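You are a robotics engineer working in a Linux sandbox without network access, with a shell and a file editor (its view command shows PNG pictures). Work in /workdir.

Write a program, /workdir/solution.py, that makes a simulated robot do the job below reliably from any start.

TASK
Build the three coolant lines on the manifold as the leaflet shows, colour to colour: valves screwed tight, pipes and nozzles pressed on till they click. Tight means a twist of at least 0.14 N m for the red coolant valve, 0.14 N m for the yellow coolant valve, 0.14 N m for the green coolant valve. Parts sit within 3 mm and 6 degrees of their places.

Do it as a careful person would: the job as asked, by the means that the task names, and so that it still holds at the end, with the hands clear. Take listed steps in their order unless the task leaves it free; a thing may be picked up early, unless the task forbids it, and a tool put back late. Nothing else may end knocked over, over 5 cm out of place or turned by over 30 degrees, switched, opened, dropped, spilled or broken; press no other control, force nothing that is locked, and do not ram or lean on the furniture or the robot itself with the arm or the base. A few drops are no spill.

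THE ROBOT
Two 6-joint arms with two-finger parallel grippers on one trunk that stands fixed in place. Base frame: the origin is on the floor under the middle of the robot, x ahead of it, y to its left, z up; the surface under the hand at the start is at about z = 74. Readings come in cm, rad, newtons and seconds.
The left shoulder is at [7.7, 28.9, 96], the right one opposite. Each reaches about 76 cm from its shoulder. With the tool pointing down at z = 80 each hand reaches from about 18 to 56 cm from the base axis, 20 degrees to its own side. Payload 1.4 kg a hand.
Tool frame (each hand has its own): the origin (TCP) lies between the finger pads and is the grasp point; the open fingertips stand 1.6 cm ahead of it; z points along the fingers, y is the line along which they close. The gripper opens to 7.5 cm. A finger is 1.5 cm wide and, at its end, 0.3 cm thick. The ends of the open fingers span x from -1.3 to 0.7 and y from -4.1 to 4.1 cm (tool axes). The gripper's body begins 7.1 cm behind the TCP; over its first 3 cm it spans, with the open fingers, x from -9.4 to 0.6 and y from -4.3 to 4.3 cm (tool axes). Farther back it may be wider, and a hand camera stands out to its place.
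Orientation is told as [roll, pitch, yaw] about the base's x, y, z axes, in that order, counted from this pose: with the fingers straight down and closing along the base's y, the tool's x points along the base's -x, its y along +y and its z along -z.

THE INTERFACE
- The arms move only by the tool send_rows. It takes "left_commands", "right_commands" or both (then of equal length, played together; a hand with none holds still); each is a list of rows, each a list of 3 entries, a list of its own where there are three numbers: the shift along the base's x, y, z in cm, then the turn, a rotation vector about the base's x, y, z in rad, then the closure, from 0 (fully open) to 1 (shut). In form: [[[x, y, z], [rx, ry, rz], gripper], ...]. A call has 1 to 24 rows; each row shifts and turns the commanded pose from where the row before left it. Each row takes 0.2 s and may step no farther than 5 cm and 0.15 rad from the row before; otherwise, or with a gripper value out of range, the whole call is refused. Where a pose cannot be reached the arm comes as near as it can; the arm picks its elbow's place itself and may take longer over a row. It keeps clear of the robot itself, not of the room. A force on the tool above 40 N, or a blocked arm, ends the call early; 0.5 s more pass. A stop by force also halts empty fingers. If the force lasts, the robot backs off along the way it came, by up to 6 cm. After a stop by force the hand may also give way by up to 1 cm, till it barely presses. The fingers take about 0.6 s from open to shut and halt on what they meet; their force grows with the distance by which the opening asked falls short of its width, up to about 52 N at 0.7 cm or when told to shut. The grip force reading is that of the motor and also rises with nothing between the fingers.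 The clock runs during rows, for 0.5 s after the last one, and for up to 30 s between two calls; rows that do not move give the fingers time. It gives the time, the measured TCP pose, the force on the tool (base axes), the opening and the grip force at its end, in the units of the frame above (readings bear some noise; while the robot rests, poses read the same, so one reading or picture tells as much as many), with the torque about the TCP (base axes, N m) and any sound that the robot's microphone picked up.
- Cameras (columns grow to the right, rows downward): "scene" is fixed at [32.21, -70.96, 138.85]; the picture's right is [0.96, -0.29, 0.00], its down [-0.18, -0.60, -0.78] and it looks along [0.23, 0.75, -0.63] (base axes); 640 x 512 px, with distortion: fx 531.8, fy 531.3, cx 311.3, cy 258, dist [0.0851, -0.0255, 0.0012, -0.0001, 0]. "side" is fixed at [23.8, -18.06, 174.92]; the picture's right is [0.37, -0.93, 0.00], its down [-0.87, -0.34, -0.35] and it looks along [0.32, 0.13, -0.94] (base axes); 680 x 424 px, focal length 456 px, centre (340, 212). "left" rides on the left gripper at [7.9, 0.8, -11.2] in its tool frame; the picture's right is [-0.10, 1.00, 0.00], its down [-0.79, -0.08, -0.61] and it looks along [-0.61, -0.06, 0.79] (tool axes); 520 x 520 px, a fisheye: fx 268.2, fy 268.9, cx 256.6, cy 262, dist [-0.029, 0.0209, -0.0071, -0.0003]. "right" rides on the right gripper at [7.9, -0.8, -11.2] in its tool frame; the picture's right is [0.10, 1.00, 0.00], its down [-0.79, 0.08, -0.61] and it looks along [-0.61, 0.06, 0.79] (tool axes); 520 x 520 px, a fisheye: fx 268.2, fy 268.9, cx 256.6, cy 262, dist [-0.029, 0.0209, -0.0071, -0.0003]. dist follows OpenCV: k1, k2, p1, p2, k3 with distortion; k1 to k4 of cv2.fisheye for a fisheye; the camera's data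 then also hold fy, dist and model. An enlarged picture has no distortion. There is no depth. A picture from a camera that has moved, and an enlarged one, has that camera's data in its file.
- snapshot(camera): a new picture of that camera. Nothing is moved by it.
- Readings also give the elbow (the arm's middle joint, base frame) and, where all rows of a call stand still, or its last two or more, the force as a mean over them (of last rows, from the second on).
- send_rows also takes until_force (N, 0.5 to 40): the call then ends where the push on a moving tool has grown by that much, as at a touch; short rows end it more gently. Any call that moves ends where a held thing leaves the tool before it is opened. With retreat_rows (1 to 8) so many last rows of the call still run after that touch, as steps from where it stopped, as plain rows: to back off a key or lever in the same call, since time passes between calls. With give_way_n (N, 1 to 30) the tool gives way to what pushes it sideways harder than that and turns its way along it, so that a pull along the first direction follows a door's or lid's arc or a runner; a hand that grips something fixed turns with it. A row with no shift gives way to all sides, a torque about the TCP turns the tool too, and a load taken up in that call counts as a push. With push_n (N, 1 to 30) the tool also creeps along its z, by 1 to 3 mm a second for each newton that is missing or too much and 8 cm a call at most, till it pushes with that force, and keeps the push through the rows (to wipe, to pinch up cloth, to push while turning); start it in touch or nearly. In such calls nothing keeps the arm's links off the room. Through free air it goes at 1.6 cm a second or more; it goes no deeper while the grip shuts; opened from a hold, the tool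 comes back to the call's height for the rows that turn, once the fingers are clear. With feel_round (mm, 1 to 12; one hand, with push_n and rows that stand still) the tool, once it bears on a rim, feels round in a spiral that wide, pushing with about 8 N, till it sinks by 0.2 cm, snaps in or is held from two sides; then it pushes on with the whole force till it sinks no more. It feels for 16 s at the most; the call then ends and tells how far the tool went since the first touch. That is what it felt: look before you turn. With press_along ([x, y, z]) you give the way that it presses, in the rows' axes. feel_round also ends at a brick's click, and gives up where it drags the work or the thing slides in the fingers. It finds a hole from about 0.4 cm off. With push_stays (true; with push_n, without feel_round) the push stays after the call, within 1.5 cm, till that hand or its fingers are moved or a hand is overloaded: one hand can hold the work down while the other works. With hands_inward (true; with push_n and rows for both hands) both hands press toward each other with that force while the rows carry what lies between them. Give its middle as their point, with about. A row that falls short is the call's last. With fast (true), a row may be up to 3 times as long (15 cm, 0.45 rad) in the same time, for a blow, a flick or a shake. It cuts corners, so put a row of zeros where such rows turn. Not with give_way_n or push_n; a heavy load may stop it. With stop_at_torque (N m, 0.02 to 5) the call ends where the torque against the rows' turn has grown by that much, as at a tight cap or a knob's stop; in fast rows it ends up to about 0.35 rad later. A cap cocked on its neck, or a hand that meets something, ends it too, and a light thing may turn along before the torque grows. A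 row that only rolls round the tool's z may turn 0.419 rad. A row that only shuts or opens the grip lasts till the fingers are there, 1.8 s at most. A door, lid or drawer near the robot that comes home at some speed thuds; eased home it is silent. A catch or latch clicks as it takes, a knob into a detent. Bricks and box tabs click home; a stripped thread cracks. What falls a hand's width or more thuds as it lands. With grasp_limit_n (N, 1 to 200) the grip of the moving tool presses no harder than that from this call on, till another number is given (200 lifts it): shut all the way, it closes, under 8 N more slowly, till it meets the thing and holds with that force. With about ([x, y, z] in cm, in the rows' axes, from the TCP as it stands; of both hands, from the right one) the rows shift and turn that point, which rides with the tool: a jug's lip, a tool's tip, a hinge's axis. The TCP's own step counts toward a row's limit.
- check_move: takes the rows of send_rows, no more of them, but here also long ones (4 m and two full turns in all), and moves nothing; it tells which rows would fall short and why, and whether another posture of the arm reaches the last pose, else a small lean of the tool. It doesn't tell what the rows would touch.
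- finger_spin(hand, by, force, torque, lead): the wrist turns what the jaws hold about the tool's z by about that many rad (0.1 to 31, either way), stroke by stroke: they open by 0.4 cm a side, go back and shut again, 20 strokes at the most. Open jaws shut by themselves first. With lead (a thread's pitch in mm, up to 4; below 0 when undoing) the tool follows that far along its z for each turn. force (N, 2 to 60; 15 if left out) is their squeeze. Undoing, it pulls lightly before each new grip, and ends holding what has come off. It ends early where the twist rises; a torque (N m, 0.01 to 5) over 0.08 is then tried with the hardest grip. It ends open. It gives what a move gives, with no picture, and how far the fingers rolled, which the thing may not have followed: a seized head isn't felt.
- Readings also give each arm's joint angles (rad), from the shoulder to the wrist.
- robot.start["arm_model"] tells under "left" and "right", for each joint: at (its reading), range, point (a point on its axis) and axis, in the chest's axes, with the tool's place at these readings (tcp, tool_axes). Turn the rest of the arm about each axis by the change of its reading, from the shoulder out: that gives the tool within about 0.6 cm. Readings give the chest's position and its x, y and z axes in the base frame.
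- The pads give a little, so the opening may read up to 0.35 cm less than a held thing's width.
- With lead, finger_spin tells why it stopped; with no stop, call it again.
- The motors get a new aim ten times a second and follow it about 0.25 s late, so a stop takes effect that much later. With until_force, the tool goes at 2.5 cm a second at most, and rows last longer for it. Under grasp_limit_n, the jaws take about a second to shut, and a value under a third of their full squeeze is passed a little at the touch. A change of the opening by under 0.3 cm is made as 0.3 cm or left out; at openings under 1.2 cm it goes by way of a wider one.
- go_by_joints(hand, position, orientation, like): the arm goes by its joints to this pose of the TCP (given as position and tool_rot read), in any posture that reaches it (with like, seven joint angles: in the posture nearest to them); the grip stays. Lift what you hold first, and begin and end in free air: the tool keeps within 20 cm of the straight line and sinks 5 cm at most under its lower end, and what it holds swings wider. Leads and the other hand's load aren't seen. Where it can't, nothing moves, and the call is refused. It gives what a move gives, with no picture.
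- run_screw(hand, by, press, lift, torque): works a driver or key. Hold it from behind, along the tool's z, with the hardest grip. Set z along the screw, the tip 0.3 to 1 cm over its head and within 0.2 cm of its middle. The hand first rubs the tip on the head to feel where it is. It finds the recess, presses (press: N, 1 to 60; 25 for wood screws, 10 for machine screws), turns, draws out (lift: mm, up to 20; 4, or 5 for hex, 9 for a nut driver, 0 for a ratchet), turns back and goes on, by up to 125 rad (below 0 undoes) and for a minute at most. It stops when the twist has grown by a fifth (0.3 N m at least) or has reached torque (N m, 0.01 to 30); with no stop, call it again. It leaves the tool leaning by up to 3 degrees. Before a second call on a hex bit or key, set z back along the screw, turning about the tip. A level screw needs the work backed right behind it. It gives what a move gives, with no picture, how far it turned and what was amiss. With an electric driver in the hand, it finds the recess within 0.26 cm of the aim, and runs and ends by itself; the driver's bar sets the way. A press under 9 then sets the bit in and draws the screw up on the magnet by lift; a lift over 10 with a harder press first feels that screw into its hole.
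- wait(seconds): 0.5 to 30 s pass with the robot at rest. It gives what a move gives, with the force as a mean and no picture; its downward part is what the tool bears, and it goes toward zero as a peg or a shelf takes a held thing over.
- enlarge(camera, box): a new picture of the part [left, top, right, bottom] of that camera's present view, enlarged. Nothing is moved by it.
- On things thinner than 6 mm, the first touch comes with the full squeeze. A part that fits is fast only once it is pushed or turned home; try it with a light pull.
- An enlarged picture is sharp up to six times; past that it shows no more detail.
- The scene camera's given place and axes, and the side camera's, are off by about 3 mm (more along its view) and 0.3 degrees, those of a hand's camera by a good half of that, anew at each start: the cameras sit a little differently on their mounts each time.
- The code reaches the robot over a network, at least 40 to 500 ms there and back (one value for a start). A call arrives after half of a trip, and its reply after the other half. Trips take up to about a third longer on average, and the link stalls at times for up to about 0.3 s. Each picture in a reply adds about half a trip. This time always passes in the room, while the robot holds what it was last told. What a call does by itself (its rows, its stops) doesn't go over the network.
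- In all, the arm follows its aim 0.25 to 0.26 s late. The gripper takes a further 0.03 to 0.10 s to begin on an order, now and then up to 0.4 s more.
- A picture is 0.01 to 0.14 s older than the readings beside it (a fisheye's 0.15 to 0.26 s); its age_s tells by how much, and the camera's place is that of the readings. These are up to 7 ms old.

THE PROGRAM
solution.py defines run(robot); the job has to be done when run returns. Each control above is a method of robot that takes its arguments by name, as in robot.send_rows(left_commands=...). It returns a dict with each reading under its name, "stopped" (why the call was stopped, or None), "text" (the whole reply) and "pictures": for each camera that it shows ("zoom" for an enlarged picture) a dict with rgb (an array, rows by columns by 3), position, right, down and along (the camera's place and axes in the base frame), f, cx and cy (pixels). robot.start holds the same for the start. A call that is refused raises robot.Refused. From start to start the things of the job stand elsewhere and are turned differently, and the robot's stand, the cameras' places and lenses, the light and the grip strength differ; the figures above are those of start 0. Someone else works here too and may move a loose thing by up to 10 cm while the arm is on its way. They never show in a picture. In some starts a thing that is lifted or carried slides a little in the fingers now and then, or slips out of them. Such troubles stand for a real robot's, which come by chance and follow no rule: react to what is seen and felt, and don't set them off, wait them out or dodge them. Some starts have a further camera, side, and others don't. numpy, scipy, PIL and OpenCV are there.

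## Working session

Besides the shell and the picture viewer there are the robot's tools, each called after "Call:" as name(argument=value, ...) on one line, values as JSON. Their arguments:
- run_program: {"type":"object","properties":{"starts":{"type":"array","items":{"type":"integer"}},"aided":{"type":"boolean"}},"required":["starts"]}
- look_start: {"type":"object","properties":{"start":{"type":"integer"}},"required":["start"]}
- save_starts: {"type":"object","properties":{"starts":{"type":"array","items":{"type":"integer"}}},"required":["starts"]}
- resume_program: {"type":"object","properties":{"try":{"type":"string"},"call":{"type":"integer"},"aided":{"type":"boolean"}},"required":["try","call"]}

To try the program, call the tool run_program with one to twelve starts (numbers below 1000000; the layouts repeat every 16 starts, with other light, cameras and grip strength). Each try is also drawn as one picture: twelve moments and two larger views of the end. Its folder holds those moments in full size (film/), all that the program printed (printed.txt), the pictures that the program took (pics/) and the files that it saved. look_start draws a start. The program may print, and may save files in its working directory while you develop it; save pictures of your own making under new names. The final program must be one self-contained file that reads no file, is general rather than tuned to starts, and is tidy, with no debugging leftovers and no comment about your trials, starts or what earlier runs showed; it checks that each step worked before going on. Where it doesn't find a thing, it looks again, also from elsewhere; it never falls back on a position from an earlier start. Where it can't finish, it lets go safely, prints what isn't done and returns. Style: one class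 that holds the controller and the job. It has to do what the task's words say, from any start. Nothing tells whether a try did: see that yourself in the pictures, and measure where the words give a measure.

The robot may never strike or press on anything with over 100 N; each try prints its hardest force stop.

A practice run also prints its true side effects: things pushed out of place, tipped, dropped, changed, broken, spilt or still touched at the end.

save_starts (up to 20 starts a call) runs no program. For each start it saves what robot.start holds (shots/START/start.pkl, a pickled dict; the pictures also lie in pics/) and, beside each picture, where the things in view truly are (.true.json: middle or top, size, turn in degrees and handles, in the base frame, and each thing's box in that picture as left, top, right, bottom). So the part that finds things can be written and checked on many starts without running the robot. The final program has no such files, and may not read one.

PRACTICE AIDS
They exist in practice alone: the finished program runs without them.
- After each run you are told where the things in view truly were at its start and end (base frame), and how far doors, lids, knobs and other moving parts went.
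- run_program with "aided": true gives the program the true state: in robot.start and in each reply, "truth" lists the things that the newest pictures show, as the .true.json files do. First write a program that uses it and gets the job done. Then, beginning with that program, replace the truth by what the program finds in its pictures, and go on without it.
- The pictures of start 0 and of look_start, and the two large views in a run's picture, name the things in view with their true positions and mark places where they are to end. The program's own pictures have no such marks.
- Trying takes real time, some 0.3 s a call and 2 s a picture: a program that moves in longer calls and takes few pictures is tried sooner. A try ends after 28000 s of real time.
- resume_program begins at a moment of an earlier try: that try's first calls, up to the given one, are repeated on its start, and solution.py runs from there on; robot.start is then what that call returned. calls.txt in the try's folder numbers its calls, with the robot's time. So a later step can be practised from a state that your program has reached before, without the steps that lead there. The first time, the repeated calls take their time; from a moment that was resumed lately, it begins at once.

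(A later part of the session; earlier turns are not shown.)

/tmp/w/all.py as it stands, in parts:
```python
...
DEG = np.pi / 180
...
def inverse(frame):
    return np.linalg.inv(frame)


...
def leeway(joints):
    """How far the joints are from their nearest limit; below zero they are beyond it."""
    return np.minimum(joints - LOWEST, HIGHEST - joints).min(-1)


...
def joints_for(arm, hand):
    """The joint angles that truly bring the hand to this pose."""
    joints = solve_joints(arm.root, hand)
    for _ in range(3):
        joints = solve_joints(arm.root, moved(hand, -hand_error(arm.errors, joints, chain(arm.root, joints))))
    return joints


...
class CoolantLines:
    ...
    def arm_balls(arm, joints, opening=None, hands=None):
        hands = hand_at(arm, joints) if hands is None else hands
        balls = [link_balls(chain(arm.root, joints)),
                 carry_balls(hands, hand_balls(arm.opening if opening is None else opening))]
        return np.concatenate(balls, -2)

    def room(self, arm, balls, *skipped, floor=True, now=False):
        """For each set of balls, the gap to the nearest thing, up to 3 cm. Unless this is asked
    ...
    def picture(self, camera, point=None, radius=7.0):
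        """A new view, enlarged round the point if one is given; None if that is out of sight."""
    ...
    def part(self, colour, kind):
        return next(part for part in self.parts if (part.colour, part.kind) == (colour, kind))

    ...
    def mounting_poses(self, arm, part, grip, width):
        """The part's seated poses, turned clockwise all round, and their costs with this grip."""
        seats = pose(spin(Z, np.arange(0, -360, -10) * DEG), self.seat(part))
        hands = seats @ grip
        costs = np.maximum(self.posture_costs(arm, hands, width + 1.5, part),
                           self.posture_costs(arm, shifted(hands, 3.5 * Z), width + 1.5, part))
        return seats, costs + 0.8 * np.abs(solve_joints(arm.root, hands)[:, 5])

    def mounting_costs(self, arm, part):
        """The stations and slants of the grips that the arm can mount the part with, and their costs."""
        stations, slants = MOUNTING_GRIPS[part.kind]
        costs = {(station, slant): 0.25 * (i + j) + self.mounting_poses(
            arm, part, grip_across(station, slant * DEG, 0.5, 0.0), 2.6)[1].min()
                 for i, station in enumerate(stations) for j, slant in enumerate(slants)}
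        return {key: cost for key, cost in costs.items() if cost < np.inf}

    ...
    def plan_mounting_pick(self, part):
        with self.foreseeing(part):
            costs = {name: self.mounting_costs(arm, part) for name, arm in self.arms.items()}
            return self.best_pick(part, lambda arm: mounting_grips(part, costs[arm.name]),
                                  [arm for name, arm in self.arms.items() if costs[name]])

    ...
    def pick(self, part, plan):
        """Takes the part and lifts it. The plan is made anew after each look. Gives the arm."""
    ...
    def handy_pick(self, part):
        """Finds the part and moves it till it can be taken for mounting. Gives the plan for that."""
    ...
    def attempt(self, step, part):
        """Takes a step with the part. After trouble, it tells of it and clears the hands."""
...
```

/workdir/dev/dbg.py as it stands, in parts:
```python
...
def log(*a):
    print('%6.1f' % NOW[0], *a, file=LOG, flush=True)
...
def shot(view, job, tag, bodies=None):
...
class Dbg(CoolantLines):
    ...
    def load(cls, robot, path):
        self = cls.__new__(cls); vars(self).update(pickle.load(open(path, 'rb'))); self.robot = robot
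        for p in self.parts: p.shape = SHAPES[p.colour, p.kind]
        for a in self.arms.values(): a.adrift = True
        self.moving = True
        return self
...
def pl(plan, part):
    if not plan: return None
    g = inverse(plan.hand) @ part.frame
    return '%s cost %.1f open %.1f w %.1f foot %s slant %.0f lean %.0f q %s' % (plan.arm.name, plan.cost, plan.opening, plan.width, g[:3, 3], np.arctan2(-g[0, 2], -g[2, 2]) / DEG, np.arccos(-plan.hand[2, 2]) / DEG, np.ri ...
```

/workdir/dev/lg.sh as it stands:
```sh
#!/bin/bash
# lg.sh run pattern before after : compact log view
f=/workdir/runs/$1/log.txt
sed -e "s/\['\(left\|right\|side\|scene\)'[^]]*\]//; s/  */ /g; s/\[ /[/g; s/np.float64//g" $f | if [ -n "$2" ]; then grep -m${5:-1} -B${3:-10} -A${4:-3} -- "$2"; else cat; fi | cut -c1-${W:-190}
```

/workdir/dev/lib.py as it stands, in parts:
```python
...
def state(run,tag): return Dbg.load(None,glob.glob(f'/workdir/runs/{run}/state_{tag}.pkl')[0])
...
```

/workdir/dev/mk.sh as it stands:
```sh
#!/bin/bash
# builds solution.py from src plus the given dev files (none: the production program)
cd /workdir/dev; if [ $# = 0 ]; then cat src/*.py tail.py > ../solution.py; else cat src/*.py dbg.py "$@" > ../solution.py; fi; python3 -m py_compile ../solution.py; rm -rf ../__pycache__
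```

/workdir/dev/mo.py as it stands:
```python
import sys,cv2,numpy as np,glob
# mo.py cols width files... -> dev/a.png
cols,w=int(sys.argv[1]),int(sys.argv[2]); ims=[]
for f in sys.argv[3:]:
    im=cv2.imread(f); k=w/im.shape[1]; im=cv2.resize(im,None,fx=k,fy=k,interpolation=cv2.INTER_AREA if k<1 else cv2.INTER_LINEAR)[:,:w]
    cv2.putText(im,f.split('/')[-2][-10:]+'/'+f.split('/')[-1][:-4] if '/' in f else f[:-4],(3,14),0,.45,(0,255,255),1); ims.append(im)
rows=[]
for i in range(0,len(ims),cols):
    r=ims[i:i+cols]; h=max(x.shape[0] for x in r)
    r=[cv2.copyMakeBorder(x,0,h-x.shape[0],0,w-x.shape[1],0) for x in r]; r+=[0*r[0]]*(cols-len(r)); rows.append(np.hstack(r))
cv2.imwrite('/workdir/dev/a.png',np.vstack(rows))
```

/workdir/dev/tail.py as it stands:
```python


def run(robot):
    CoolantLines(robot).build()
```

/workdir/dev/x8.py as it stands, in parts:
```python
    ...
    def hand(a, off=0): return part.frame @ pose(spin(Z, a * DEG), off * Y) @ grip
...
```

```bash
cd /workdir/dev; ls ../runs/037_start163/*.pkl ../runs/037_start167/*.pkl ../runs/037_start169/*.pkl | xargs -n1 basename | tr '\n' ' '; cat > t19.py <<'E'
from lib import *
for run,tag,key in (('037_start163','15',('yellow','valve')),('037_start167','14',('yellow','valve')),('037_start169','16',('yellow','valve')),('037_start163','26',('green','nozzle'))):
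    job=state(run,tag); part=job.part(*key); plan=job.plan_mounting_pick(part); arm=plan.arm
    print(run,pl(plan,part))
    for a in job.arms.values(): print(a.name,{k:round(v,1) for k,v in job.mounting_costs(a,part).items()})
    grip=inverse(part.frame)@plan.hand
    for w in (2.6,3.2):
        seats,costs=job.mounting_poses(arm,part,grip,w); print(w,np.round(costs,1))
    hands=seats@grip; J=joints_for(arm,hands); balls=job.arm_balls(arm,J,4.7,hands)
    print('leeway',leeway(J)); print('gap',job.room(arm,balls,part))
    print('lever deg',[round(np.arctan2(p.frame[1,1],p.frame[0,1])/DEG) for p in job.parts if p.kind=='valve' and p.mounted])
E
python3 t19.py
```

```text
state_01.pkl state_05.pkl state_06.pkl state_08.pkl state_09.pkl state_10.pkl state_11.pkl state_13.pkl state_14.pkl state_15.pkl state_16.pkl state_17.pkl state_18.pkl state_19.pkl state_20.pkl state_21.pkl state_22.pkl state_23.pkl state_24.pkl state_25.pkl state_26.pkl state_01.pkl state_03.pkl state_06.pkl state_07.pkl state_08.pkl state_09.pkl state_10.pkl state_11.pkl state_12.pkl state_13.pkl state_14.pkl state_15.pkl state_16.pkl state_17.pkl state_18.pkl state_19.pkl state_20.pkl state_21.pkl state_01.pkl state_02.pkl state_05.pkl state_06.pkl state_07.pkl state_08.pkl state_09.pkl state_10.pkl state_12.pkl state_13.pkl state_14.pkl state_15.pkl state_16.pkl state_17.pkl state_18.pkl state_19.pkl state_20.pkl state_21.pkl state_22.pkl state_23.pkl state_24.pkl state_25.pkl state_26.pkl 037_start163 left cost 1.4 open 5.0 w 3.2 foot [ 2.87 -0.44  1.61] slant 68 lean 22 q [-50.  57.  77.  54.  21. -63.]
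right {(3.1, 60): np.float64(1.0), (3.1, 52): np.float64(1.1), (3.1, 68): np.float64(1.5), (3.1, 45): np.float64(1.7), (3.5, 60): np.float64(1.0), (3.5, 52): np.float64(1.1), (3.5, 68): np.float64(1.6), (3.5, 45): np.float64(1.7)}
left {(3.1, 68): np.float64(0.6), (3.5, 68): np.float64(0.8)}
2.6 [inf inf 0.1 0.2 0.4 inf inf inf inf inf inf inf inf inf inf inf inf inf inf inf inf inf inf inf inf inf inf inf inf inf inf inf inf inf inf inf]
3.2 [inf inf 0.1 0.2 1.4 inf inf inf inf inf inf inf inf inf inf inf inf inf inf inf inf inf inf inf inf inf inf inf inf inf inf inf inf inf inf inf]
leeway [ 0.23  0.39  0.46  0.44  0.35  0.13 -0.26 -0.45 -0.69 -1.04 -1.55 -2.15 -2.67 -3.08 -5.26 -5.66 -5.86 -6.01 -6.11 -6.17 -6.2  -6.19 -6.15 -6.07 -5.95 -5.78 -5.54 -4.36 -2.95 -2.53 -2.02 -1.46 -0.98
 -0.64 -0.4  -0.22]
gap [ -1.14  -0.07   0.97   0.97   0.4   -0.51  -0.79  -0.21  -0.26  -0.17  -0.56  -4.29  -8.13 -10.64  -6.64  -6.52  -6.48  -6.21  -5.31  -5.07  -5.38  -6.14  -6.47  -6.47  -6.49  -6.52  -6.59  -6.73
 -13.34 -12.29 -11.47  -9.73  -5.52  -3.85  -3.05  -2.1 ]
lever deg [93, 66]
037_start167 left cost 1.6 open 5.0 w 3.2 foot [ 2.87 -0.44  1.86] slant 68 lean 22 q [-50.  39. 114.  21.  22. -94.]
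right {(3.1, 60): np.float64(0.2), (3.1, 52): np.float64(0.5), (3.1, 68): np.float64(0.7), (3.1, 45): np.float64(1.3), (3.5, 60): np.float64(0.3), (3.5, 52): np.float64(0.5), (3.5, 68): np.float64(0.9), (3.5, 45): np.float64(1.3)}
left {(3.1, 60): np.float64(0.2), (3.1, 52): np.float64(0.4), (3.1, 68): np.float64(0.6), (3.1, 45): np.float64(1.2), (3.5, 60): np.float64(0.3), (3.5, 52): np.float64(0.5), (3.5, 68): np.float64(0.8), (3.5, 45): np.float64(1.3)}
2.6 [inf inf inf 0.5 0.1 inf inf inf inf inf inf inf inf inf inf inf inf inf inf inf inf inf inf inf inf inf inf inf inf inf inf inf inf inf inf inf]
3.2 [inf inf inf 0.5 0.3 inf inf inf inf inf inf inf inf inf inf inf inf inf inf inf inf inf inf inf inf inf inf inf inf inf inf inf inf inf inf inf]
leeway [ 0.55  0.72  0.8   0.71  0.67  0.67  0.71  0.79  0.74  0.56  0.41  0.3  -0.27 -0.72 -1.11 -1.43 -1.69 -1.92 -2.11 -2.27 -2.39 -2.47 -2.51 -2.5  -2.46 -2.38 -2.25 -2.09 -1.9  -1.67 -1.4  -1.09 -0.72
 -0.28  0.31  0.41]
gap [-0.57 -1.68 -1.04  0.54  0.71 -0.28 -0.8  -0.41 -0.04 -0.29 -0.22 -0.22 -0.67 -0.19 -0.57 -0.2  -1.16 -3.26 -4.79 -5.86 -6.58 -7.01 -7.2  -7.19 -6.96 -6.5  -5.74 -4.62 -3.03 -0.89 -0.67 -0.74  0.74
  0.91 -0.32  0.02]
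lever deg [90, 73]
037_start169 left cost 0.8 open 5.0 w 3.2 foot [ 2.68 -0.44  2.  ] slant 60 lean 30 q [-47.  54.  90.  59. -19.  40.]
right {(3.1, 60): np.float64(0.2), (3.1, 52): np.float64(0.5), (3.1, 68): np.float64(0.6), (3.1, 45): np.float64(1.2), (3.5, 60): np.float64(0.3), (3.5, 52): np.float64(0.5), (3.5, 68): np.float64(0.8), (3.5, 45): np.float64(1.3)}
left {(3.1, 60): np.float64(0.2), (3.1, 52): np.float64(0.4), (3.1, 68): np.float64(0.6), (3.1, 45): np.float64(1.2), (3.5, 60): np.float64(0.3), (3.5, 52): np.float64(0.5), (3.5, 68): np.float64(0.8), (3.5, 45): np.float64(1.3)}
2.6 [0.6 0.4 0.3 0.2 0.3 3.  inf 0.6 1.1 1.4 1.  inf inf inf inf inf inf inf inf inf inf inf inf inf inf inf inf inf inf inf inf inf inf inf 0.9 0.7]
3.2 [0.6 0.4 0.3 0.2 1.3 inf inf 0.5 1.1 1.4 1.  inf inf inf inf inf inf inf inf inf inf inf inf inf inf inf inf inf inf inf inf inf inf inf 0.9 0.7]
leeway [ 0.75  0.91  1.09  1.08  1.06  1.09  1.06  0.88  0.72  0.58  0.48 -0.21 -0.57 -0.92 -1.24 -1.51 -1.74 -1.94 -2.1  -2.22 -2.31 -2.35 -2.37 -2.34 -2.27 -2.17 -2.03 -1.86 -1.66 -1.42 -1.14 -0.82 -0.47
  0.12  0.5   0.61]
gap [ 0.87  0.87  0.87  0.87  0.4  -0.01  0.14  0.83  0.5   0.48  0.74  0.39  0.21  0.64  0.72  0.72 -1.01 -2.85 -4.19 -5.12 -5.71 -6.03 -6.09 -5.92 -5.48 -4.75 -3.67 -2.15 -1.4   0.13  0.21  0.64  0.87
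  0.87  0.87  0.87]
lever deg [-54, 149]
037_start163 left cost 2.0 open 4.2 w 2.4 foot [0.8  0.   0.73] slant 88 lean 2 q [-30.  47.  88.  41.   1.   1.]
right {(0.8, 80): np.float64(1.6), (0.8, 72): np.float64(1.4), (0.8, 64): np.float64(1.5)}
left {(0.8, 88): np.float64(1.2), (0.8, 96): np.float64(1.3)}
2.6 [inf inf inf inf 0.6 inf inf inf inf inf inf inf inf inf inf inf inf inf inf inf inf inf inf inf inf inf inf inf inf inf inf inf inf inf inf inf]
3.2 [inf inf inf inf 1.2 inf inf inf inf inf inf inf inf inf inf inf inf inf inf inf inf inf inf inf inf inf inf inf inf inf inf inf inf inf inf inf]
leeway [ 0.03  0.34  0.46  0.49  0.44  0.27 -0.21 -0.38 -0.59 -0.84 -1.12 -3.01 -5.63 -6.18 -6.41 -6.59 -6.74 -6.87 -6.97 -7.04 -7.08 -7.09 -7.06 -7.   -6.91 -6.79 -6.64 -6.46 -6.24 -5.93 -3.22 -2.38 -1.06
 -0.76 -0.51 -0.31]
gap [ -5.26  -4.01  -2.6   -1.05   0.41  -0.75  -1.9   -1.39  -1.18  -1.19  -1.14 -10.45  -3.61  -3.45  -3.34  -3.24  -2.57  -1.59  -1.3   -1.6   -2.28  -2.93  -3.18  -4.27  -5.4   -6.52  -7.58  -8.25
  -8.2   -4.36 -12.49 -11.82  -8.51  -8.08  -7.39  -6.43]
lever deg [93, 66, 70]
```

```bash
cd /workdir/dev; W=210 ./lg.sh 037_start160 "fingers missed" 14 1 2 ; W=210 ./lg.sh 037_start167 "fingers missed" 12 1 2;  W=210 ./lg.sh 037_start163 "fingers missed" 12 1 2
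```

```text
 220.8 grip open 2.32 foot [-0.34 0.03 0.64] slant -68.8 skew -0.8 foot at [7.8 10.12 4.86] tilt [-11.7 54.69]
 220.8 picked 2.32
 233.7 PUT red nozzle [-23.92 -3.08 1.15] head 45 slope -14 sc 0.82
 235.0 SAVED 09 at call 144
 235.0 STEP 9 handy_pick red valve [22.02 33. 1.46] head 37 slope 0 sc 0.89 cpu 77
 235.0 PICK red valve [22.02 33. 1.46] head 37 slope 0 sc 0.89 left cost 2.6 open 5.0 w 3.2 foot [0.96 -0.44 -0.85] slant 140 lean 50 q [-11. 77. 41. 21. -34. -39.]
 253.3 measure left True fix 0.0 0.0 own 0.75 hand [0.13 -0.35 -0.04 -0.57 0.19 -0.31] [('red', 'valve', (196.0), (0.77))]
 253.3 check_place [0.07 0.14 -0.2 ] red valve [22.09 33.14 1.25] head 37 slope 1 sc 0.81
 253.3 replan left cost 4.0 open 5.0 w 3.2 foot [0.96 -0.44 -0.85] slant 140 lean 51 q [-11. 76. 43. 19. -35. -38.]
 259.6 measure left True fix 0.0 0.0 own 0.70 hand [0.01 -0.08 -0. 0.04 0.06 -0.02] [('red', 'valve', (140.0), (0.71))]
 259.6 recognise red ['valve'] [22.09 33.14 1.25] ['red valve [21.77 32.87 0.99] head 35 slope -10 sc 0.59'] 1.9s
 259.6 check_place [0.02 -0.02 -0.06] red valve [22.11 33.11 1.19] head 37 slope 1 sc 0.64
 259.6 replan left cost 4.4 open 4.1 w 2.3 foot [0.96 0. -0.45] slant 140 lean 51 q [-12. 76. 43. 20. -35. -39.]
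 271.8 settle True 5 [0.11 -0.18 -0.06 0.06 -0.33 -0.35]
 279.8 TROUBLE red valve RuntimeError('the fingers missed it')
 283.3 SAVED 10 at call 174
--
 930.5 twist True 2.24
 934.7 measure right True fix 153.0 0.91 own 0.75 hand [0.14 0.11 0.05 -0.04 -0.08 0.15] [('green', 'valve', (121.0), (0.68))]
 934.7 valve green up 0.13 lever 98 off 0 share 0.68
 934.7 TROUBLE green valve RuntimeError('it is stuck above its seat')
 943.5 SAVED 13 at call 546
 943.5 STEP 13 mount yellow valve [5.29 44.69 1.26] head -78 slope 0 sc 0.89 cpu 130
 944.8 PICK yellow valve [5.29 44.69 1.26] head -78 slope 0 sc 0.89 left cost 1.8 open 5.0 w 3.2 foot [2.87 -0.44 1.86] slant 68 lean 22 q [-4. 74. 44. 66. -21. 71.]
 954.8 measure left True fix 43.0 0.96 own 0.76 hand [-0.02 -0. -0.07 -0.04 0.02 0. ] [('yellow', 'valve', (104.0), (0.76))]
 954.8 check_place [0.19 -0.03 0.12] yellow valve [5.48 44.66 1.38] head -79 slope 2 sc 0.92
 954.8 replan left cost 1.8 open 5.0 w 3.2 foot [2.87 -0.44 1.61] slant 68 lean 20 q [-3. 73. 45. 65. -19. 72.]
 960.5 measure left True fix 44.0 0.94 own 0.78 hand [0.01 -0.03 0.01 -0.04 -0. 0. ] [('yellow', 'valve', (120.0), (0.78))]
 960.5 check_place [-0.01 0.17 -0.11] yellow valve [5.46 44.83 1.27] head -78 slope 4 sc 0.90
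 960.5 replan left cost 1.8 open 5.0 w 3.2 foot [2.87 -0.44 1.86] slant 68 lean 18 q [-2. 72. 46. 65. -17. 72.]
 971.0 settle False 5 [-1.9 0.11 -2.03 0.3 4.6 -0.43]
 980.0 TROUBLE yellow valve RuntimeError('the fingers missed it')
 983.9 SAVED 14 at call 576
 187.6 picked 2.84
 198.4 PUT green nozzle [-18. -5.96 1.41] head 30 slope 5 sc 0.95
 199.5 SAVED 06 at call 138
 199.5 STEP 6 handy_pick red valve [5.05 14.95 1.29] head 164 slope 1 sc 0.77 cpu 70
 199.5 PICK red valve [5.05 14.95 1.29] head 164 slope 1 sc 0.77 left cost 3.6 open 4.2 w 2.4 foot [-0.48 0.05 1.33] slant -60 lean 29 q [-26. 58. 70. 20. -5. -8.]
 211.0 measure left True fix 420.0 0.92 own 0.84 hand [0.07 0.05 0.03 0.2 0.01 0.14] [('red', 'valve', (268.0), (0.83))]
 211.0 check_place [-0.11 0.1 0.03] red valve [4.94 15.05 1.33] head 163 slope -0 sc 0.77
 211.0 replan left cost 3.4 open 4.2 w 2.4 foot [-0.48 0.02 0.98] slant -60 lean 30 q [-26. 57. 73. 17. -4. -7.]
 215.8 measure left True fix 368.0 0.85 own 0.72 hand [-0.01 -0.06 -0.03 0.04 0.19 -0.02] [('red', 'valve', (214.0), (0.79))]
 215.8 check_place [0.01 0.02 0. ] red valve [4.95 15.08 1.33] head 163 slope -1 sc 0.73
 215.8 replan left cost 3.3 open 4.2 w 2.4 foot [-0.48 0.02 0.97] slant -60 lean 31 q [-26. 57. 74. 16. -4. -7.]
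 223.3 settle True 5 [-0.13 0.14 -0.13 0.04 0.34 0.29]
 230.2 TROUBLE red valve RuntimeError('the fingers missed it')
 233.4 SAVED 07 at call 167
--
 415.1 picked 1.44
 429.2 PUT yellow valve [-27.16 3.1 1.3 ] head 45 slope 0 sc 0.77
 430.3 SAVED 10 at call 324
 430.3 STEP 10 handy_pick red valve [4.95 15.08 1.33] head 163 slope -1 sc 0.73 cpu 133
 430.3 PICK red valve [4.95 15.08 1.33] head 163 slope -1 sc 0.73 left cost 3.1 open 4.2 w 2.4 foot [-0.52 0.02 0.89] slant -70 lean 21 q [-26. 66. 52. 38. -3. -7.]
 443.2 measure left True fix 436.0 0.92 own 0.84 hand [-0.14 0.07 0.01 0.16 -0.12 0.09] [('red', 'valve', (305.0), (0.83))]
 443.2 check_place [-0.57 -0.1 0.02] red valve [4.38 14.98 1.36] head 162 slope 0 sc 0.78
 443.2 replan left cost 3.5 open 4.2 w 2.4 foot [-0.52 0.04 0.89] slant -70 lean 20 q [-26. 66. 52. 38. -2. -7.]
 447.6 measure left True fix 405.0 0.89 own 0.80 hand [-0.03 0.07 -0.02 0.12 0.06 -0.03] [('red', 'valve', (235.0), (0.8))]
 447.6 check_place [-0.03 -0.02 0.03] red valve [4.34 14.95 1.38] head 162 slope -1 sc 0.74
 447.6 replan left cost 3.6 open 4.2 w 2.4 foot [-0.52 0.04 0.89] slant -70 lean 21 q [-26. 65. 54. 37. -2. -7.]
 455.2 settle True 5 [0.12 -0.02 -0.07 -0.34 -0.24 0.09]
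 462.1 TROUBLE red valve RuntimeError('the fingers missed it')
 465.4 SAVED 11 at call 353
 520.5 check_place [-1.59 -0.2 0.06] green valve [19.34 24.18 1.36] head -71 slope 1 sc 0.70
 520.5 raked green valve [19.34 24.18 1.36] head -71 slope 1 sc 0.70
 520.5 recognise red ['nozzle'] [-20.11 14.62 1.5 ] ['red nozzle [-18.93 15.34 1.05] head 66 slope -14 sc 0.88'] 1.5s
 520.5 PICK green valve [19.34 24.18 1.36] head -71 slope 1 sc 0.70 right cost 6.5 open 4.1 w 2.3 foot [-3. -0. 1.05] slant -90 lean 24 q [4. 74. 40. 47. 12. -63.]
 540.6 measure right True fix 40.0 1.0 own 0.53 hand [-0.15 -0.08 -0.03 -0.03 -0.14 0.09] [('green', 'valve', (135.0), (0.58))]
 540.6 check_place [-0.05 -0.1 0.02] green valve [19.29 24.08 1.38] head -71 slope 0 sc 0.83
 540.6 replan right cost 6.6 open 4.1 w 2.3 foot [-3. 0. 1.05] slant -90 lean 24 q [3. 74. 41. 46. 12. -63.]
 545.0 measure right True fix 37.0 1.0 own 0.59 hand [-0.04 0.05 -0. -0.01 -0.22 0.02] [('green', 'valve', (144.0), (0.61))]
 545.0 recognise green ['valve'] [19.29 24.08 1.38] ['green valve [19.29 24.06 1.34] head -71 slope 1 sc 0.67'] 4.4s
 545.0 check_place [0.04 -0.02 -0.18] green valve [19.33 24.06 1.2 ] head -69 slope -3 sc 0.64
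 545.0 replan right cost 10.6 open 3.2 w 1.4 foot [0.54 0. 0.95] slant 100 lean 25 q [-1. 65. 57. 40. 16. 113.]
 564.5 settle True 5 [-0.02 0.14 0.18 0.19 0.05 0.39]
 570.8 TROUBLE green valve RuntimeError('the fingers missed it')
 576.5 SAVED 13 at call 406
```

```bash
cd /workdir/runs/037_start160; awk '{print}' calls.txt | sed -n 555,575p | cut -c1-260; ls | head -30; ls v09[5-8]*
```

```text
555 955.6 s enlarge
556 956.1 s snapshot
557 957.0 s enlarge
558 959.2 s send_rows
559 960.5 s wait
560 960.9 s enlarge
561 961.4 s enlarge
562 961.9 s snapshot
563 962.7 s enlarge
564 965.1 s send_rows
565 966.4 s send_rows
566 967.5 s send_rows
567 968.9 s send_rows
568 970.0 s send_rows
569 971.0 s send_rows
570 973.3 s send_rows
571 974.3 s send_rows
572 975.4 s send_rows
573 977.1 s send_rows
574 978.4 s send_rows
575 980.0 s send_rows
calls.txt
film
film.png
log.txt
pics
printed.txt
solution.py
state_01.pkl
state_07.pkl
state_09.pkl
state_10.pkl
state_11.pkl
state_12.pkl
state_13.pkl
state_14.pkl
state_15.pkl
state_16.pkl
state_17.pkl
state_18.pkl
state_19.pkl
state_20.pkl
state_21.pkl
v0011_001_side_red.jpg
v0011_002_scene_red.jpg
v0011_003_side_red.jpg
v0011_004_scene_red.jpg
v0011_005_side_red.jpg
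v0011_006_scene_red.jpg
v0011_007_side_yellow.jpg
v0011_008_scene_yellow.jpg
v0954_153_left_m.jpg
v0954_154_side_m.jpg
v0954_155_scene_m.jpg
v0960_156_left_m.jpg
v0960_157_side_m.jpg
v0960_158_scene_m.jpg
```

```bash
cd /workdir/dev; cat > x31.py <<'E'
class V(Dbg):
    def send(self, arm, aims, *a, **k):
        r = super().send(arm, aims, *a, **k)
        log('s', len(aims), 'aim', np.round(arm.aim / DEG, 1), 'lead', (arm.aim - arm.motors) / DEG, 'F', arm.load[:3], 'hand', arm.hand[:3, 3], 'open', arm.opening)
        return r
    def settle(self, arm, goal, *a, **k):
        r = super().settle(arm, goal, *a, **k)
        for c in self.fixed_cameras: shot(self.picture(c), self, 'settled')
        return r
@guarded
def run(robot):
    job = V.load(robot, '/workdir/runs/037_start160/state_13.pkl')
    part = job.part('yellow', 'valve')
    job.pick(part, job.handy_pick(part))
E
./mk.sh x31.py; python3 mo.py 3 500 ../runs/037_start160/v0960_15[678]*
```

```text
(no output)
```

View /workdir/dev/a.png

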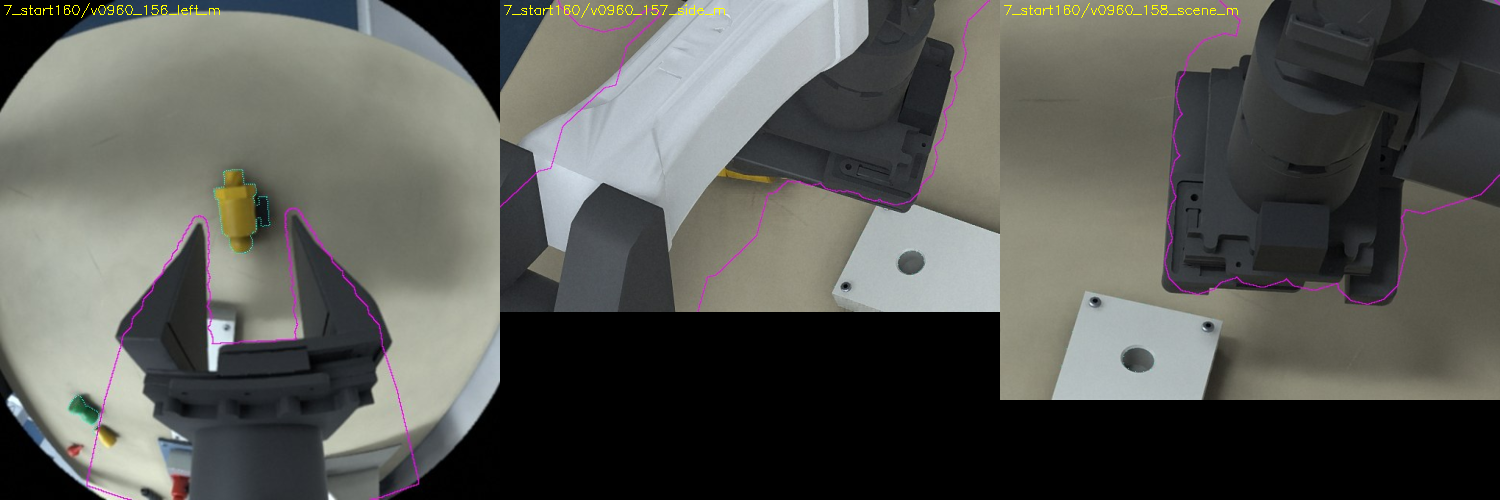

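Call:
resume_program(try="037_start160", call=546)

```text
start 160: the program ran to its end; ended at 987 s after 38 calls; force stops 0; side effects: coolant valve yellow is still touched; picture: runs/040_start160/film.png
truly, at the start (base frame, cm): red coolant valve middle [71.9, 25.8, 75.2], turned 127.0 degrees; short jointed pipe middle [39.1, -28.8, 75.2], turned -160.0 degrees; red needle nozzle middle [57.2, 4.9, 74.9], turned 101.0 degrees; yellow coolant valve middle [55.7, 37.3, 75.2], turned 11.0 degrees; long jointed pipe middle [52.5, -27.4, 81.1], turned -90.0 degrees; yellow wide nozzle middle [37.1, 2.6, 75.1], turned 126.0 degrees; green coolant valve middle [49.8, 6.7, 75.2], turned -82.0 degrees; medium jointed pipe middle [52.5, -34.0, 80.1], turned -90.0 degrees; green shower nozzle middle [35.9, 9.2, 75.4], turned -53.0 degrees
truly, at the end (base frame, cm): red coolant valve middle [50.3, 0.2, 79.9], turned 128.0 degrees; short jointed pipe middle [39.1, -28.8, 75.2], turned -160.0 degrees; red needle nozzle middle [26.2, -10.1, 74.9], turned 83.0 degrees; yellow coolant valve middle [55.6, 37.3, 78.8], turned 7.0 degrees; long jointed pipe middle [52.5, -27.4, 81.1], turned -90.0 degrees; yellow wide nozzle middle [37.1, 2.6, 75.1], turned 126.0 degrees; green coolant valve middle [49.9, -14.6, 79.9], turned -173.0 degrees; medium jointed pipe middle [52.5, -34.0, 80.1], turned -90.0 degrees; green shower nozzle middle [35.9, 9.2, 75.4], turned -53.0 degrees
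```

```bash
cd /workdir/dev; W=220 ./lg.sh 040_start160 | grep -v measure
```

```text
 944.8 PICK yellow valve [5.29 44.69 1.26] head -78 slope 0 sc 0.89 left cost 1.8 open 5.0 w 3.2 foot [2.87 -0.44 1.86] slant 68 lean 22 q [-4. 74. 44. 66. -21. 71.]
 949.5 s 1 aim [10. 2.9 100.3 71.6 -0. -0. ] lead [0.18 -0.47 0.12 -0.08 -0.61 0.21] F [-0.33 0.12 0.3 ] hand [-18.12 41.63 23.9 ] open 5.09
 955.8 s 4 aim [-3.6 69.6 39.5 74.6 -21. 70.8] lead [-0.37 0.96 -0.07 0.3 -0.76 0.22] F [-3.05 0.37 -0.28] hand [6.06 44.45 8.04] open 5.09
 956.8 s 1 aim [-4.2 70.6 39. 74.9 -21.8 71.1] lead [-0.29 0.7 0.35 -0.03 -0.59 0.4 ] F [0.2 0.5 0.2] hand [5.98 44.2 7.58] open 5.09
 958.1 check_place [0.18 0.05 0.07] yellow valve [5.47 44.75 1.33] head -79 slope 1 sc 0.93
 958.1 replan left cost 1.8 open 5.0 w 3.2 foot [2.87 -0.44 1.86] slant 68 lean 21 q [-3. 73. 44. 66. -20. 72.]
 962.9 s 2 aim [-2.9 71.5 42.5 69.9 -19.5 72. ] lead [0.19 0.67 -0.74 0.05 0.6 0.18] F [1.3 -0.3 -0.9] hand [5.66 44.43 4.56] open 5.09
 964.2 check_place [-0.08 0.08 -0.03] yellow valve [5.39 44.83 1.3 ] head -79 slope 0 sc 0.89
 964.2 replan left cost 1.7 open 5.0 w 3.2 foot [2.87 -0.44 1.86] slant 68 lean 22 q [-3. 74. 43. 66. -21. 71.]
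 968.8 s 1 aim [-2.9 71.5 42.5 69.9 -19.5 72. ] lead [0.19 0.76 -1.16 0.18 0.66 0.18] F [-0.15 0.11 0.12] hand [5.56 44.44 4.48] open 5.09
 969.8 s 1 aim [-3.8 72.4 40.9 70.4 -21.5 70.7] lead [-0.33 1.44 -2. 0.62 -0.34 -0.5 ] F [-4. -0.11 0.7 ] hand [5.84 44.5 4.8 ] open 5.09
 970.9 s 1 aim [-3.9 73.1 40. 70.6 -20.6 70.5] lead [-0.44 1.92 -2.26 1.12 0.44 -0.67] F [-2.8 0.9 0.6] hand [6.15 44.46 4.83] open 5.09
 971.9 s 1 aim [-4. 73.5 39.8 71.1 -20.5 70.4] lead [-0.4 1.14 -0.65 0.54 0.49 -0.17] F [0.5 0. -0.7] hand [6.16 44.32 4.57] open 5.09
 973.0 s 1 aim [-4. 70.8 42.6 69.5 -20.5 71.5] lead [-0.33 -1.38 0.25 -0.62 0.53 0.4 ] F [3.8 -0.59 -0.5 ] hand [5.57 44.34 3.96] open 5.09
 974.0 s 1 aim [-3.1 70.1 41.6 69.3 -20.4 71.6] lead [0.34 -1.07 -0.85 -0.12 0.53 0.15] F [0.7 0.3 0.2] hand [6.09 44.26 4.61] open 5.09
 974.0 settle True 5 [-0.15 0.11 -0.06 0.04 0.32 0.42]
 978.2 s 4 aim [-2.9 74.2 43.7 66.5 -20.4 70.7] lead [0.29 0.79 0.06 -0.43 0.5 -0.22] F [-3.1 0.69 0.8 ] hand [5.75 44.4 2.35] open 5.09
 979.3 s 1 aim [-3. 74.7 42.9 65.8 -20.4 71.5] lead [0.29 0.46 0.54 -0.59 0.41 0.53] F [-2.7 -0. 0.1] hand [6.24 44.32 2.05] open 5.09
 980.3 s 1 aim [-3. 73.1 44. 65.6 -21.5 71.7] lead [0.21 -1.25 0.89 -0.65 -0.53 0.2 ] F [2.8 -1.3 -0.3] hand [5.91 44.43 1.63] open 5.09
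 982.1 s 1 aim [-3. 73.1 44. 65.6 -21.5 71.7] lead [0.21 -1. 0.3 -0.38 -0.43 0.17] F [1.27 0.02 -0.24] hand [5.82 44.47 1.6 ] open 3.19
 983.7 s 4 aim [-3. 69.7 40.8 72.3 -21.5 71.7] lead [0.18 -1.54 -0.29 0.43 -0.45 0.18] F [0.4 -0.1 -0.2] hand [5.74 44.5 5.23] open 3.19
 985.0 grip open 3.19 foot [2.89 -0.4 1.4 ] slant 70.0 skew 0.0 foot at [4.72 47.58 5.03] tilt [11.13 -56.16]
 985.0 picked 3.19
```

```bash
cd /workdir/runs; grep -a -c "settle True" 037_*/log.txt | tr '\n' ' '; grep -a "settle False" 037_*/log.txt | cut -c1-120; cd ../dev; cat > x31.py <<'E'
class V(Dbg):
    def send(self, arm, aims, *a, **k):
        r = super().send(arm, aims, *a, **k)
        log('s', len(aims), 'aim', np.round(arm.aim / DEG, 1), 'lead', (arm.aim - arm.motors) / DEG, 'F', arm.load[:3], 'hand', arm.hand[:3, 3], 'open', arm.opening)
        return r
    def set_jaws(self, arm, opening):
        if opening == 0:
            v = self.picture(arm.name, arm.hand[:3, 3], 6); shot(v, self, 'before')
        super().set_jaws(arm, opening)
        if opening == 0:
            for c in [arm.name] + self.fixed_cameras:
                v = self.picture(c, arm.hand[:3, 3], 6)
                if v: shot(v, self, 'shut')
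@guarded
def run(robot):
    job = V.load(robot, '/workdir/runs/037_start167/state_06.pkl')
    job.attempt(job.relocate, job.part('red', 'valve'))
E
./mk.sh x31.py
```

```text
037_start160/log.txt:44 037_start161/log.txt:43 037_start162/log.txt:46 037_start163/log.txt:50 037_start164/log.txt:43 037_start167/log.txt:53 037_start168/log.txt:44 037_start169/log.txt:59 037_start170/log.txt:48 037_start172/log.txt:56 037_start160/log.txt: 557.8 settle False 5 [-0.18 -0.17 -1.   -0.27  0.63  0.01]
037_start160/log.txt: 971.0 settle False 5 [-1.9   0.11 -2.03  0.3   4.6  -0.43]
037_start161/log.txt: 453.2 settle False 5 [ 0.51 -0.06  0.67 -0.1  -1.08  0.09]
037_start161/log.txt: 761.8 settle False 5 [ 0.36  0.22  1.05  0.79 -1.14 -0.09]
037_start162/log.txt: 320.8 settle False 5 [-0.83 -0.02 -1.07 -0.3   1.72  0.57]
037_start162/log.txt: 607.2 settle False 5 [ 0.35  0.17  0.68  0.53 -1.01  0.06]
037_start162/log.txt: 935.7 settle False 5 [-0.38  0.36 -0.94  2.23  1.75 -0.52]
037_start162/log.txt: 952.7 settle False 5 [ 0.01  0.12 -0.88  0.23  0.56 -0.29]
037_start162/log.txt: 971.0 settle False 7 [-0.98  1.52 -1.16  8.19  4.54  0.35]
037_start162/log.txt:1105.9 settle False 5 [-0.41 -0.38 -0.45 -0.03  1.61  0.07]
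037_start163/log.txt: 432.4 settle False 5 [ 0.36  0.04  0.29 -0.04 -0.37 -0.32]
037_start163/log.txt:1629.1 settle False 5 [-0.81  0.04 -0.37 -0.05  1.49  0.54]
037_start164/log.txt: 460.7 settle False 5 [ 0.41  0.14  1.    0.22 -0.74  0.1 ]
037_start167/log.txt: 703.2 settle False 5 [-0.48 -0.22 -0.58 -0.56  0.99 -0.11]
037_start168/log.txt: 468.4 settle False 5 [ 0.25 -0.14  0.66 -0.38 -0.58  0.06]
037_start170/log.txt: 564.0 settle False 5 [-0.22 -0.29 -1.03 -0.5   0.97 -0.17]
```

Call:
resume_program(try="037_start167", call=138)

```text
start 167: the program ran to its end; ended at 235 s after 35 calls; force stops 0; side effects: none; picture: runs/041_start167/film.png
truly, at the start (base frame, cm): red coolant valve middle [55.0, 7.3, 75.5], turned 74.0 degrees; short jointed pipe middle [47.2, -31.0, 75.6], turned 106.0 degrees; red needle nozzle middle [34.9, 18.5, 74.9], turned -122.0 degrees; yellow coolant valve middle [79.3, 23.6, 75.2], turned -13.0 degrees; long jointed pipe middle [52.5, -27.4, 81.1], turned -90.0 degrees; yellow wide nozzle middle [67.9, 26.3, 75.1], turned -76.0 degrees; green coolant valve middle [68.6, 17.7, 75.2], turned -120.0 degrees; medium jointed pipe middle [52.5, -34.0, 80.1], turned -90.0 degrees; green shower nozzle middle [58.4, 24.9, 75.4], turned -128.0 degrees
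truly, at the end (base frame, cm): red coolant valve middle [54.2, 7.3, 75.5], turned 71.0 degrees; short jointed pipe middle [29.3, 4.2, 75.2], turned 179.0 degrees; red needle nozzle middle [34.9, 18.5, 74.9], turned -122.0 degrees; yellow coolant valve middle [79.3, 23.6, 75.2], turned -13.0 degrees; long jointed pipe middle [52.5, -27.4, 81.1], turned -90.0 degrees; yellow wide nozzle middle [67.9, 26.3, 75.1], turned -76.0 degrees; green coolant valve middle [68.6, 17.7, 75.2], turned -120.0 degrees; medium jointed pipe middle [52.5, -34.0, 80.1], turned -90.0 degrees; green shower nozzle middle [32.2, -13.6, 75.3], turned -78.0 degrees
The red valve: the fingers missed it.
```

```bash
cd /workdir/dev; W=220 ./lg.sh 041_start167 | grep -v measure | tail -16; python3 mo.py 4 450 ../runs/041_start167/v*_before.jpg ../runs/041_start167/v*_shut.jpg; W=200 ./lg.sh 037_start162 "does not go into" 62 1 | grep -v measure; grep SAVED ../runs/037_start162/log.txt | tr '\n' ' '
```

```text
 214.5 replan left cost 3.3 open 4.2 w 2.4 foot [-0.48 0.02 0.98] slant -60 lean 30 q [-26. 57. 73. 16. -4. -7.]
 217.8 s 1 aim [-26.5 55. 72. 20.8 -4. -6.7] lead [-0.26 0.99 0.33 -0.81 0.62 0.43] F [0.14 -0.06 0.72] hand [6.52 14.68 4.79] open 4.14
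 218.7 s 1 aim [-26.5 55.2 72.6 19. -3.8 -7.7] lead [-0.21 0.96 0.12 -0.59 0.47 -0.36] F [-2.4 1.2 0.8] hand [6.67 14.4 4.42] open 4.14
 219.5 s 1 aim [-25.7 53.3 71.8 20.3 -5. -7.7] lead [0.18 -0.56 -0.71 -0.03 -0.3 -0.39] F [1.4 -0.7 -0.7] hand [6.53 14.72 4.49] open 4.14
 220.3 s 1 aim [-26.5 54.9 71.6 19.3 -4. -7.8] lead [-0.19 0.77 -0.85 -0.55 0.25 -0.21] F [-2.1 0.4 0.8] hand [6.6 14.44 4.48] open 4.14
 221.2 s 1 aim [-25.7 54.9 71.4 19.2 -5. -6.9] lead [0.16 0.82 -0.44 -0.57 -0.55 0.38] F [0.1 0.2 0.3] hand [7.01 14.42 4.82] open 4.14
 222.0 s 1 aim [-26.5 55. 72.8 19.2 -5.1 -6.8] lead [-0.21 0.75 0.03 0. -0.35 0.25] F [2.1 -1. 0. ] hand [6.75 14.55 4.32] open 4.14
 222.0 settle True 5 [0.01 -0.06 0.22 -0.21 0.2 0.05]
 223.2 s 3 aim [-26.4 57.1 73.8 16.2 -4. -7.7] lead [-0.17 0.98 0.04 -0.63 0.38 -0.31] F [-1.6 0.4 0.6] hand [6.48 14.54 2.39] open 4.14
 224.1 s 1 aim [-25.7 57.9 73. 15.2 -4. -7.7] lead [0.26 1.09 -0.68 -0.63 0.42 -0.27] F [-2. 1.7 0.3] hand [6.64 14.5 1.92] open 4.14
 225.0 s 1 aim [-25.7 58. 72.7 15.2 -4. -6.9] lead [0.29 1.17 -0.92 -0.3 0.36 0.27] F [-1.8 1.8 1.5] hand [6.76 14.44 1.95] open 4.14
 227.4 s 1 aim [-25.7 58. 72.7 15.2 -4. -6.9] lead [0.29 0.96 -0.47 -0.2 0.06 0.34] F [-1.21 0.56 0.48] hand [6.94 14.24 2. ] open 1.08
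 230.3 s 1 aim [-25.7 58. 72.7 15.2 -4. -6.9] lead [0.2 0.92 -0.41 -0.22 -0.03 0.36] F [-1.76 0.69 0.6 ] hand [6.99 14.3 2.01] open 4.18
 231.8 s 4 aim [-25.7 50.9 69.5 24.6 -4. -6.9] lead [0.19 -1.01 -0.97 0.99 0.11 0.39] F [0.6 0.2 -1.5] hand [6.87 14.43 7. ] open 4.18
 231.8 TROUBLE red valve RuntimeError('the fingers missed it')
 235.0 s 4 aim [10. 2.9 100.3 71.6 -0. -0. ] lead [0.21 -0.6 0.25 0.6 0.45 0.52] F [0.81 -0.23 0.37] hand [-18.21 41.96 23.91] open 4.18
 766.6 valve green up 0.24 lever -117 off 1 share 0.71
 771.2 settle True 1 [-0.09 -0.08 0.01 0.03 -0.15 0.08]
 793.6 valve green up 0.14 lever 62 off -1 share 0.65
 798.5 settle True 1 [-0.13 -0.08 -0.09 -0.09 0.16 -0.08]
 820.9 valve green up 0.08 lever -116 off 2 share 0.72
 825.5 settle True 1 [-0.05 -0.01 -0.05 -0.25 -0.07 0.05]
 837.0 twist True 2.27
 840.8 valve green up 0.08 lever 160 off -3 share 0.69
 840.8 SAVED 13 at call 583
 840.8 STEP 13 mount yellow valve [-23.93 -8.69 2.43] head 31 slope 0 sc 0.65 cpu 140
 840.8 PICK yellow valve [-23.93 -8.69 2.43] head 31 slope 0 sc 0.65 left cost 1.8 open 5.0 w 3.2 foot [2.68 -0.43 1.75] slant 60 lean 32 q [-50. 61. 73. 41. 34. -78.]
 858.3 check_place [0.2 0.29 -0.77] yellow valve [-23.73 -8.4 1.66] head 32 slope -5 sc 0.84
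 858.3 replan left cost 2.8 open 4.1 w 2.3 foot [2.87 0. 2.11] slant 68 lean 27 q [-51. 71. 51. 64. 30. -80.]
 863.1 check_place [0.03 0.02 -0.07] yellow valve [-23.69 -8.39 1.6 ] head 32 slope -3 sc 0.84
 863.1 replan left cost 3.4 open 4.8 w 3.0 foot [2.87 -0.33 1.61] slant 68 lean 25 q [-51. 70. 54. 62. 28. -81.]
 871.0 settle True 5 [-0.21 0.2 -0.16 0.36 0.18 0.06]
 878.3 grip open 3.01 foot [3.05 -0.22 1.44] slant 68.7 skew -0.2 foot at [-26.07 -9.88 5.37] tilt [48.63 30. ]
 878.3 picked 3.01
 878.3 INSERT yellow valve [-49. 54. 93. -24. -43. -21.]
 885.5 grip open 3.01 foot [2.92 -0.25 1.68] slant 67.3 skew 0.3 foot at [0.4 -0.26 7.21] tilt [-2.12 0.63]
 891.5 settle True 5 [0.04 -0.11 -0.04 -1.15 0.16 0.37]
 892.6 grip open 3.01 foot [2.96 -0.23 1.6 ] slant 69.3 skew -0.2 foot at [-0.08 0.23 5.24] tilt [1.8 -1.7]
 898.0 down [0.26 0. 0.94] [-3.59 2.22 3.2 ]
 899.2 down [0.46 0.01 0.98] [-1.89 1.61 4.4 ]
 900.9 settle True 2 [0.03 -0.02 -0.08 -0.97 -0.08 0.64]
 902.1 grip open 2.27 foot [2.96 0.14 1.96] slant 77.8 skew 0.2 foot at [0.28 0.35 5.13] tilt [8.53 -1.04]
 912.6 down [0.19 -0.01 1.07] [-4.18 3.02 5.8 ]
 913.9 down [0.2 0.05 1.1 ] [-3.37 4.92 9. ]
 916.4 settle True 3 [-0.01 -0.08 0.07 -0.35 -0.21 0.1 ]
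 917.5 grip open 2.24 foot [2.83 0.17 1.38] slant 83.9 skew -0.6 foot at [-0.61 0.01 5.18] tilt [6.33 0.09]
 928.3 down [0.18 -0.28 2.81] [-9.85 9.06 23.8 ]
 930.8 down [0.19 -0.39 2.78] [-11.94 10.37 33.7 ]
 935.7 settle False 5 [-0.38 0.36 -0.94 2.23 1.75 -0.52]
 936.8 grip open 2.24 foot [2.84 0.16 1.37] slant 83.8 skew -0.4 foot at [0.59 -0.56 6.15] tilt [-2.11 2.67]
 945.2 down [0.71 -0.93 2.96] [-0.08 3. 18.6 ]
 947.9 down [0.61 -0.8 2.83] [-1.27 5.01 24.8 ]
 952.7 settle False 5 [0.01 0.12 -0.88 0.23 0.56 -0.29]
 953.8 grip open 2.24 foot [2.88 0.19 1.24] slant 85.8 skew 0.0 foot at [-0.13 -0.16 6.05] tilt [1.08 1.49]
 961.3 down [-0.4 0.3 3.45] [0.1 0.5 3.8]
 964.1 down [-0.35 -0.01 3.36] [-6.97 5.54 17.3 ]
 971.0 settle False 7 [-0.98 1.52 -1.16 8.19 4.54 0.35]
 972.1 grip open 2.24 foot [2.85 0.14 1.39] slant 82.6 skew -0.0 foot at [1.39 -1.96 6.46] tilt [-7.41 6.82]
 979.8 down [0.59 -0.35 2.75] [0.82 3.9 13.4 ]
 982.2 down [0.58 -0.46 2.63] [0.14 7.3 18.9 ]
 982.2 TROUBLE yellow valve RuntimeError('it does not go into its place')
 996.9 PUT yellow valve [-15.06 42.05 1.4 ] head -75 slope -0 sc 0.84
  98.8 SAVED 01 at call 55  144.2 SAVED 03 at call 93  201.9 SAVED 07 at call 139  250.5 SAVED 08 at call 173  295.1 SAVED 09 at call 215  338.1 SAVED 10 at call 256  338.1 SAVED 11 at call 258  618.6 SAVED 12 at call 449  840.8 SAVED 13 at call 583 1001.3 SAVED 14 at call 731 1237.8 SAVED 15 at call 878 1331.1 SAVED 16 at call 963 1384.8 SAVED 17 at call 1016 1446.3 SAVED 18 at call 1077 1497.9 SAVED 19 at call 1129 1567.0 SAVED 20 at call 1198 
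```

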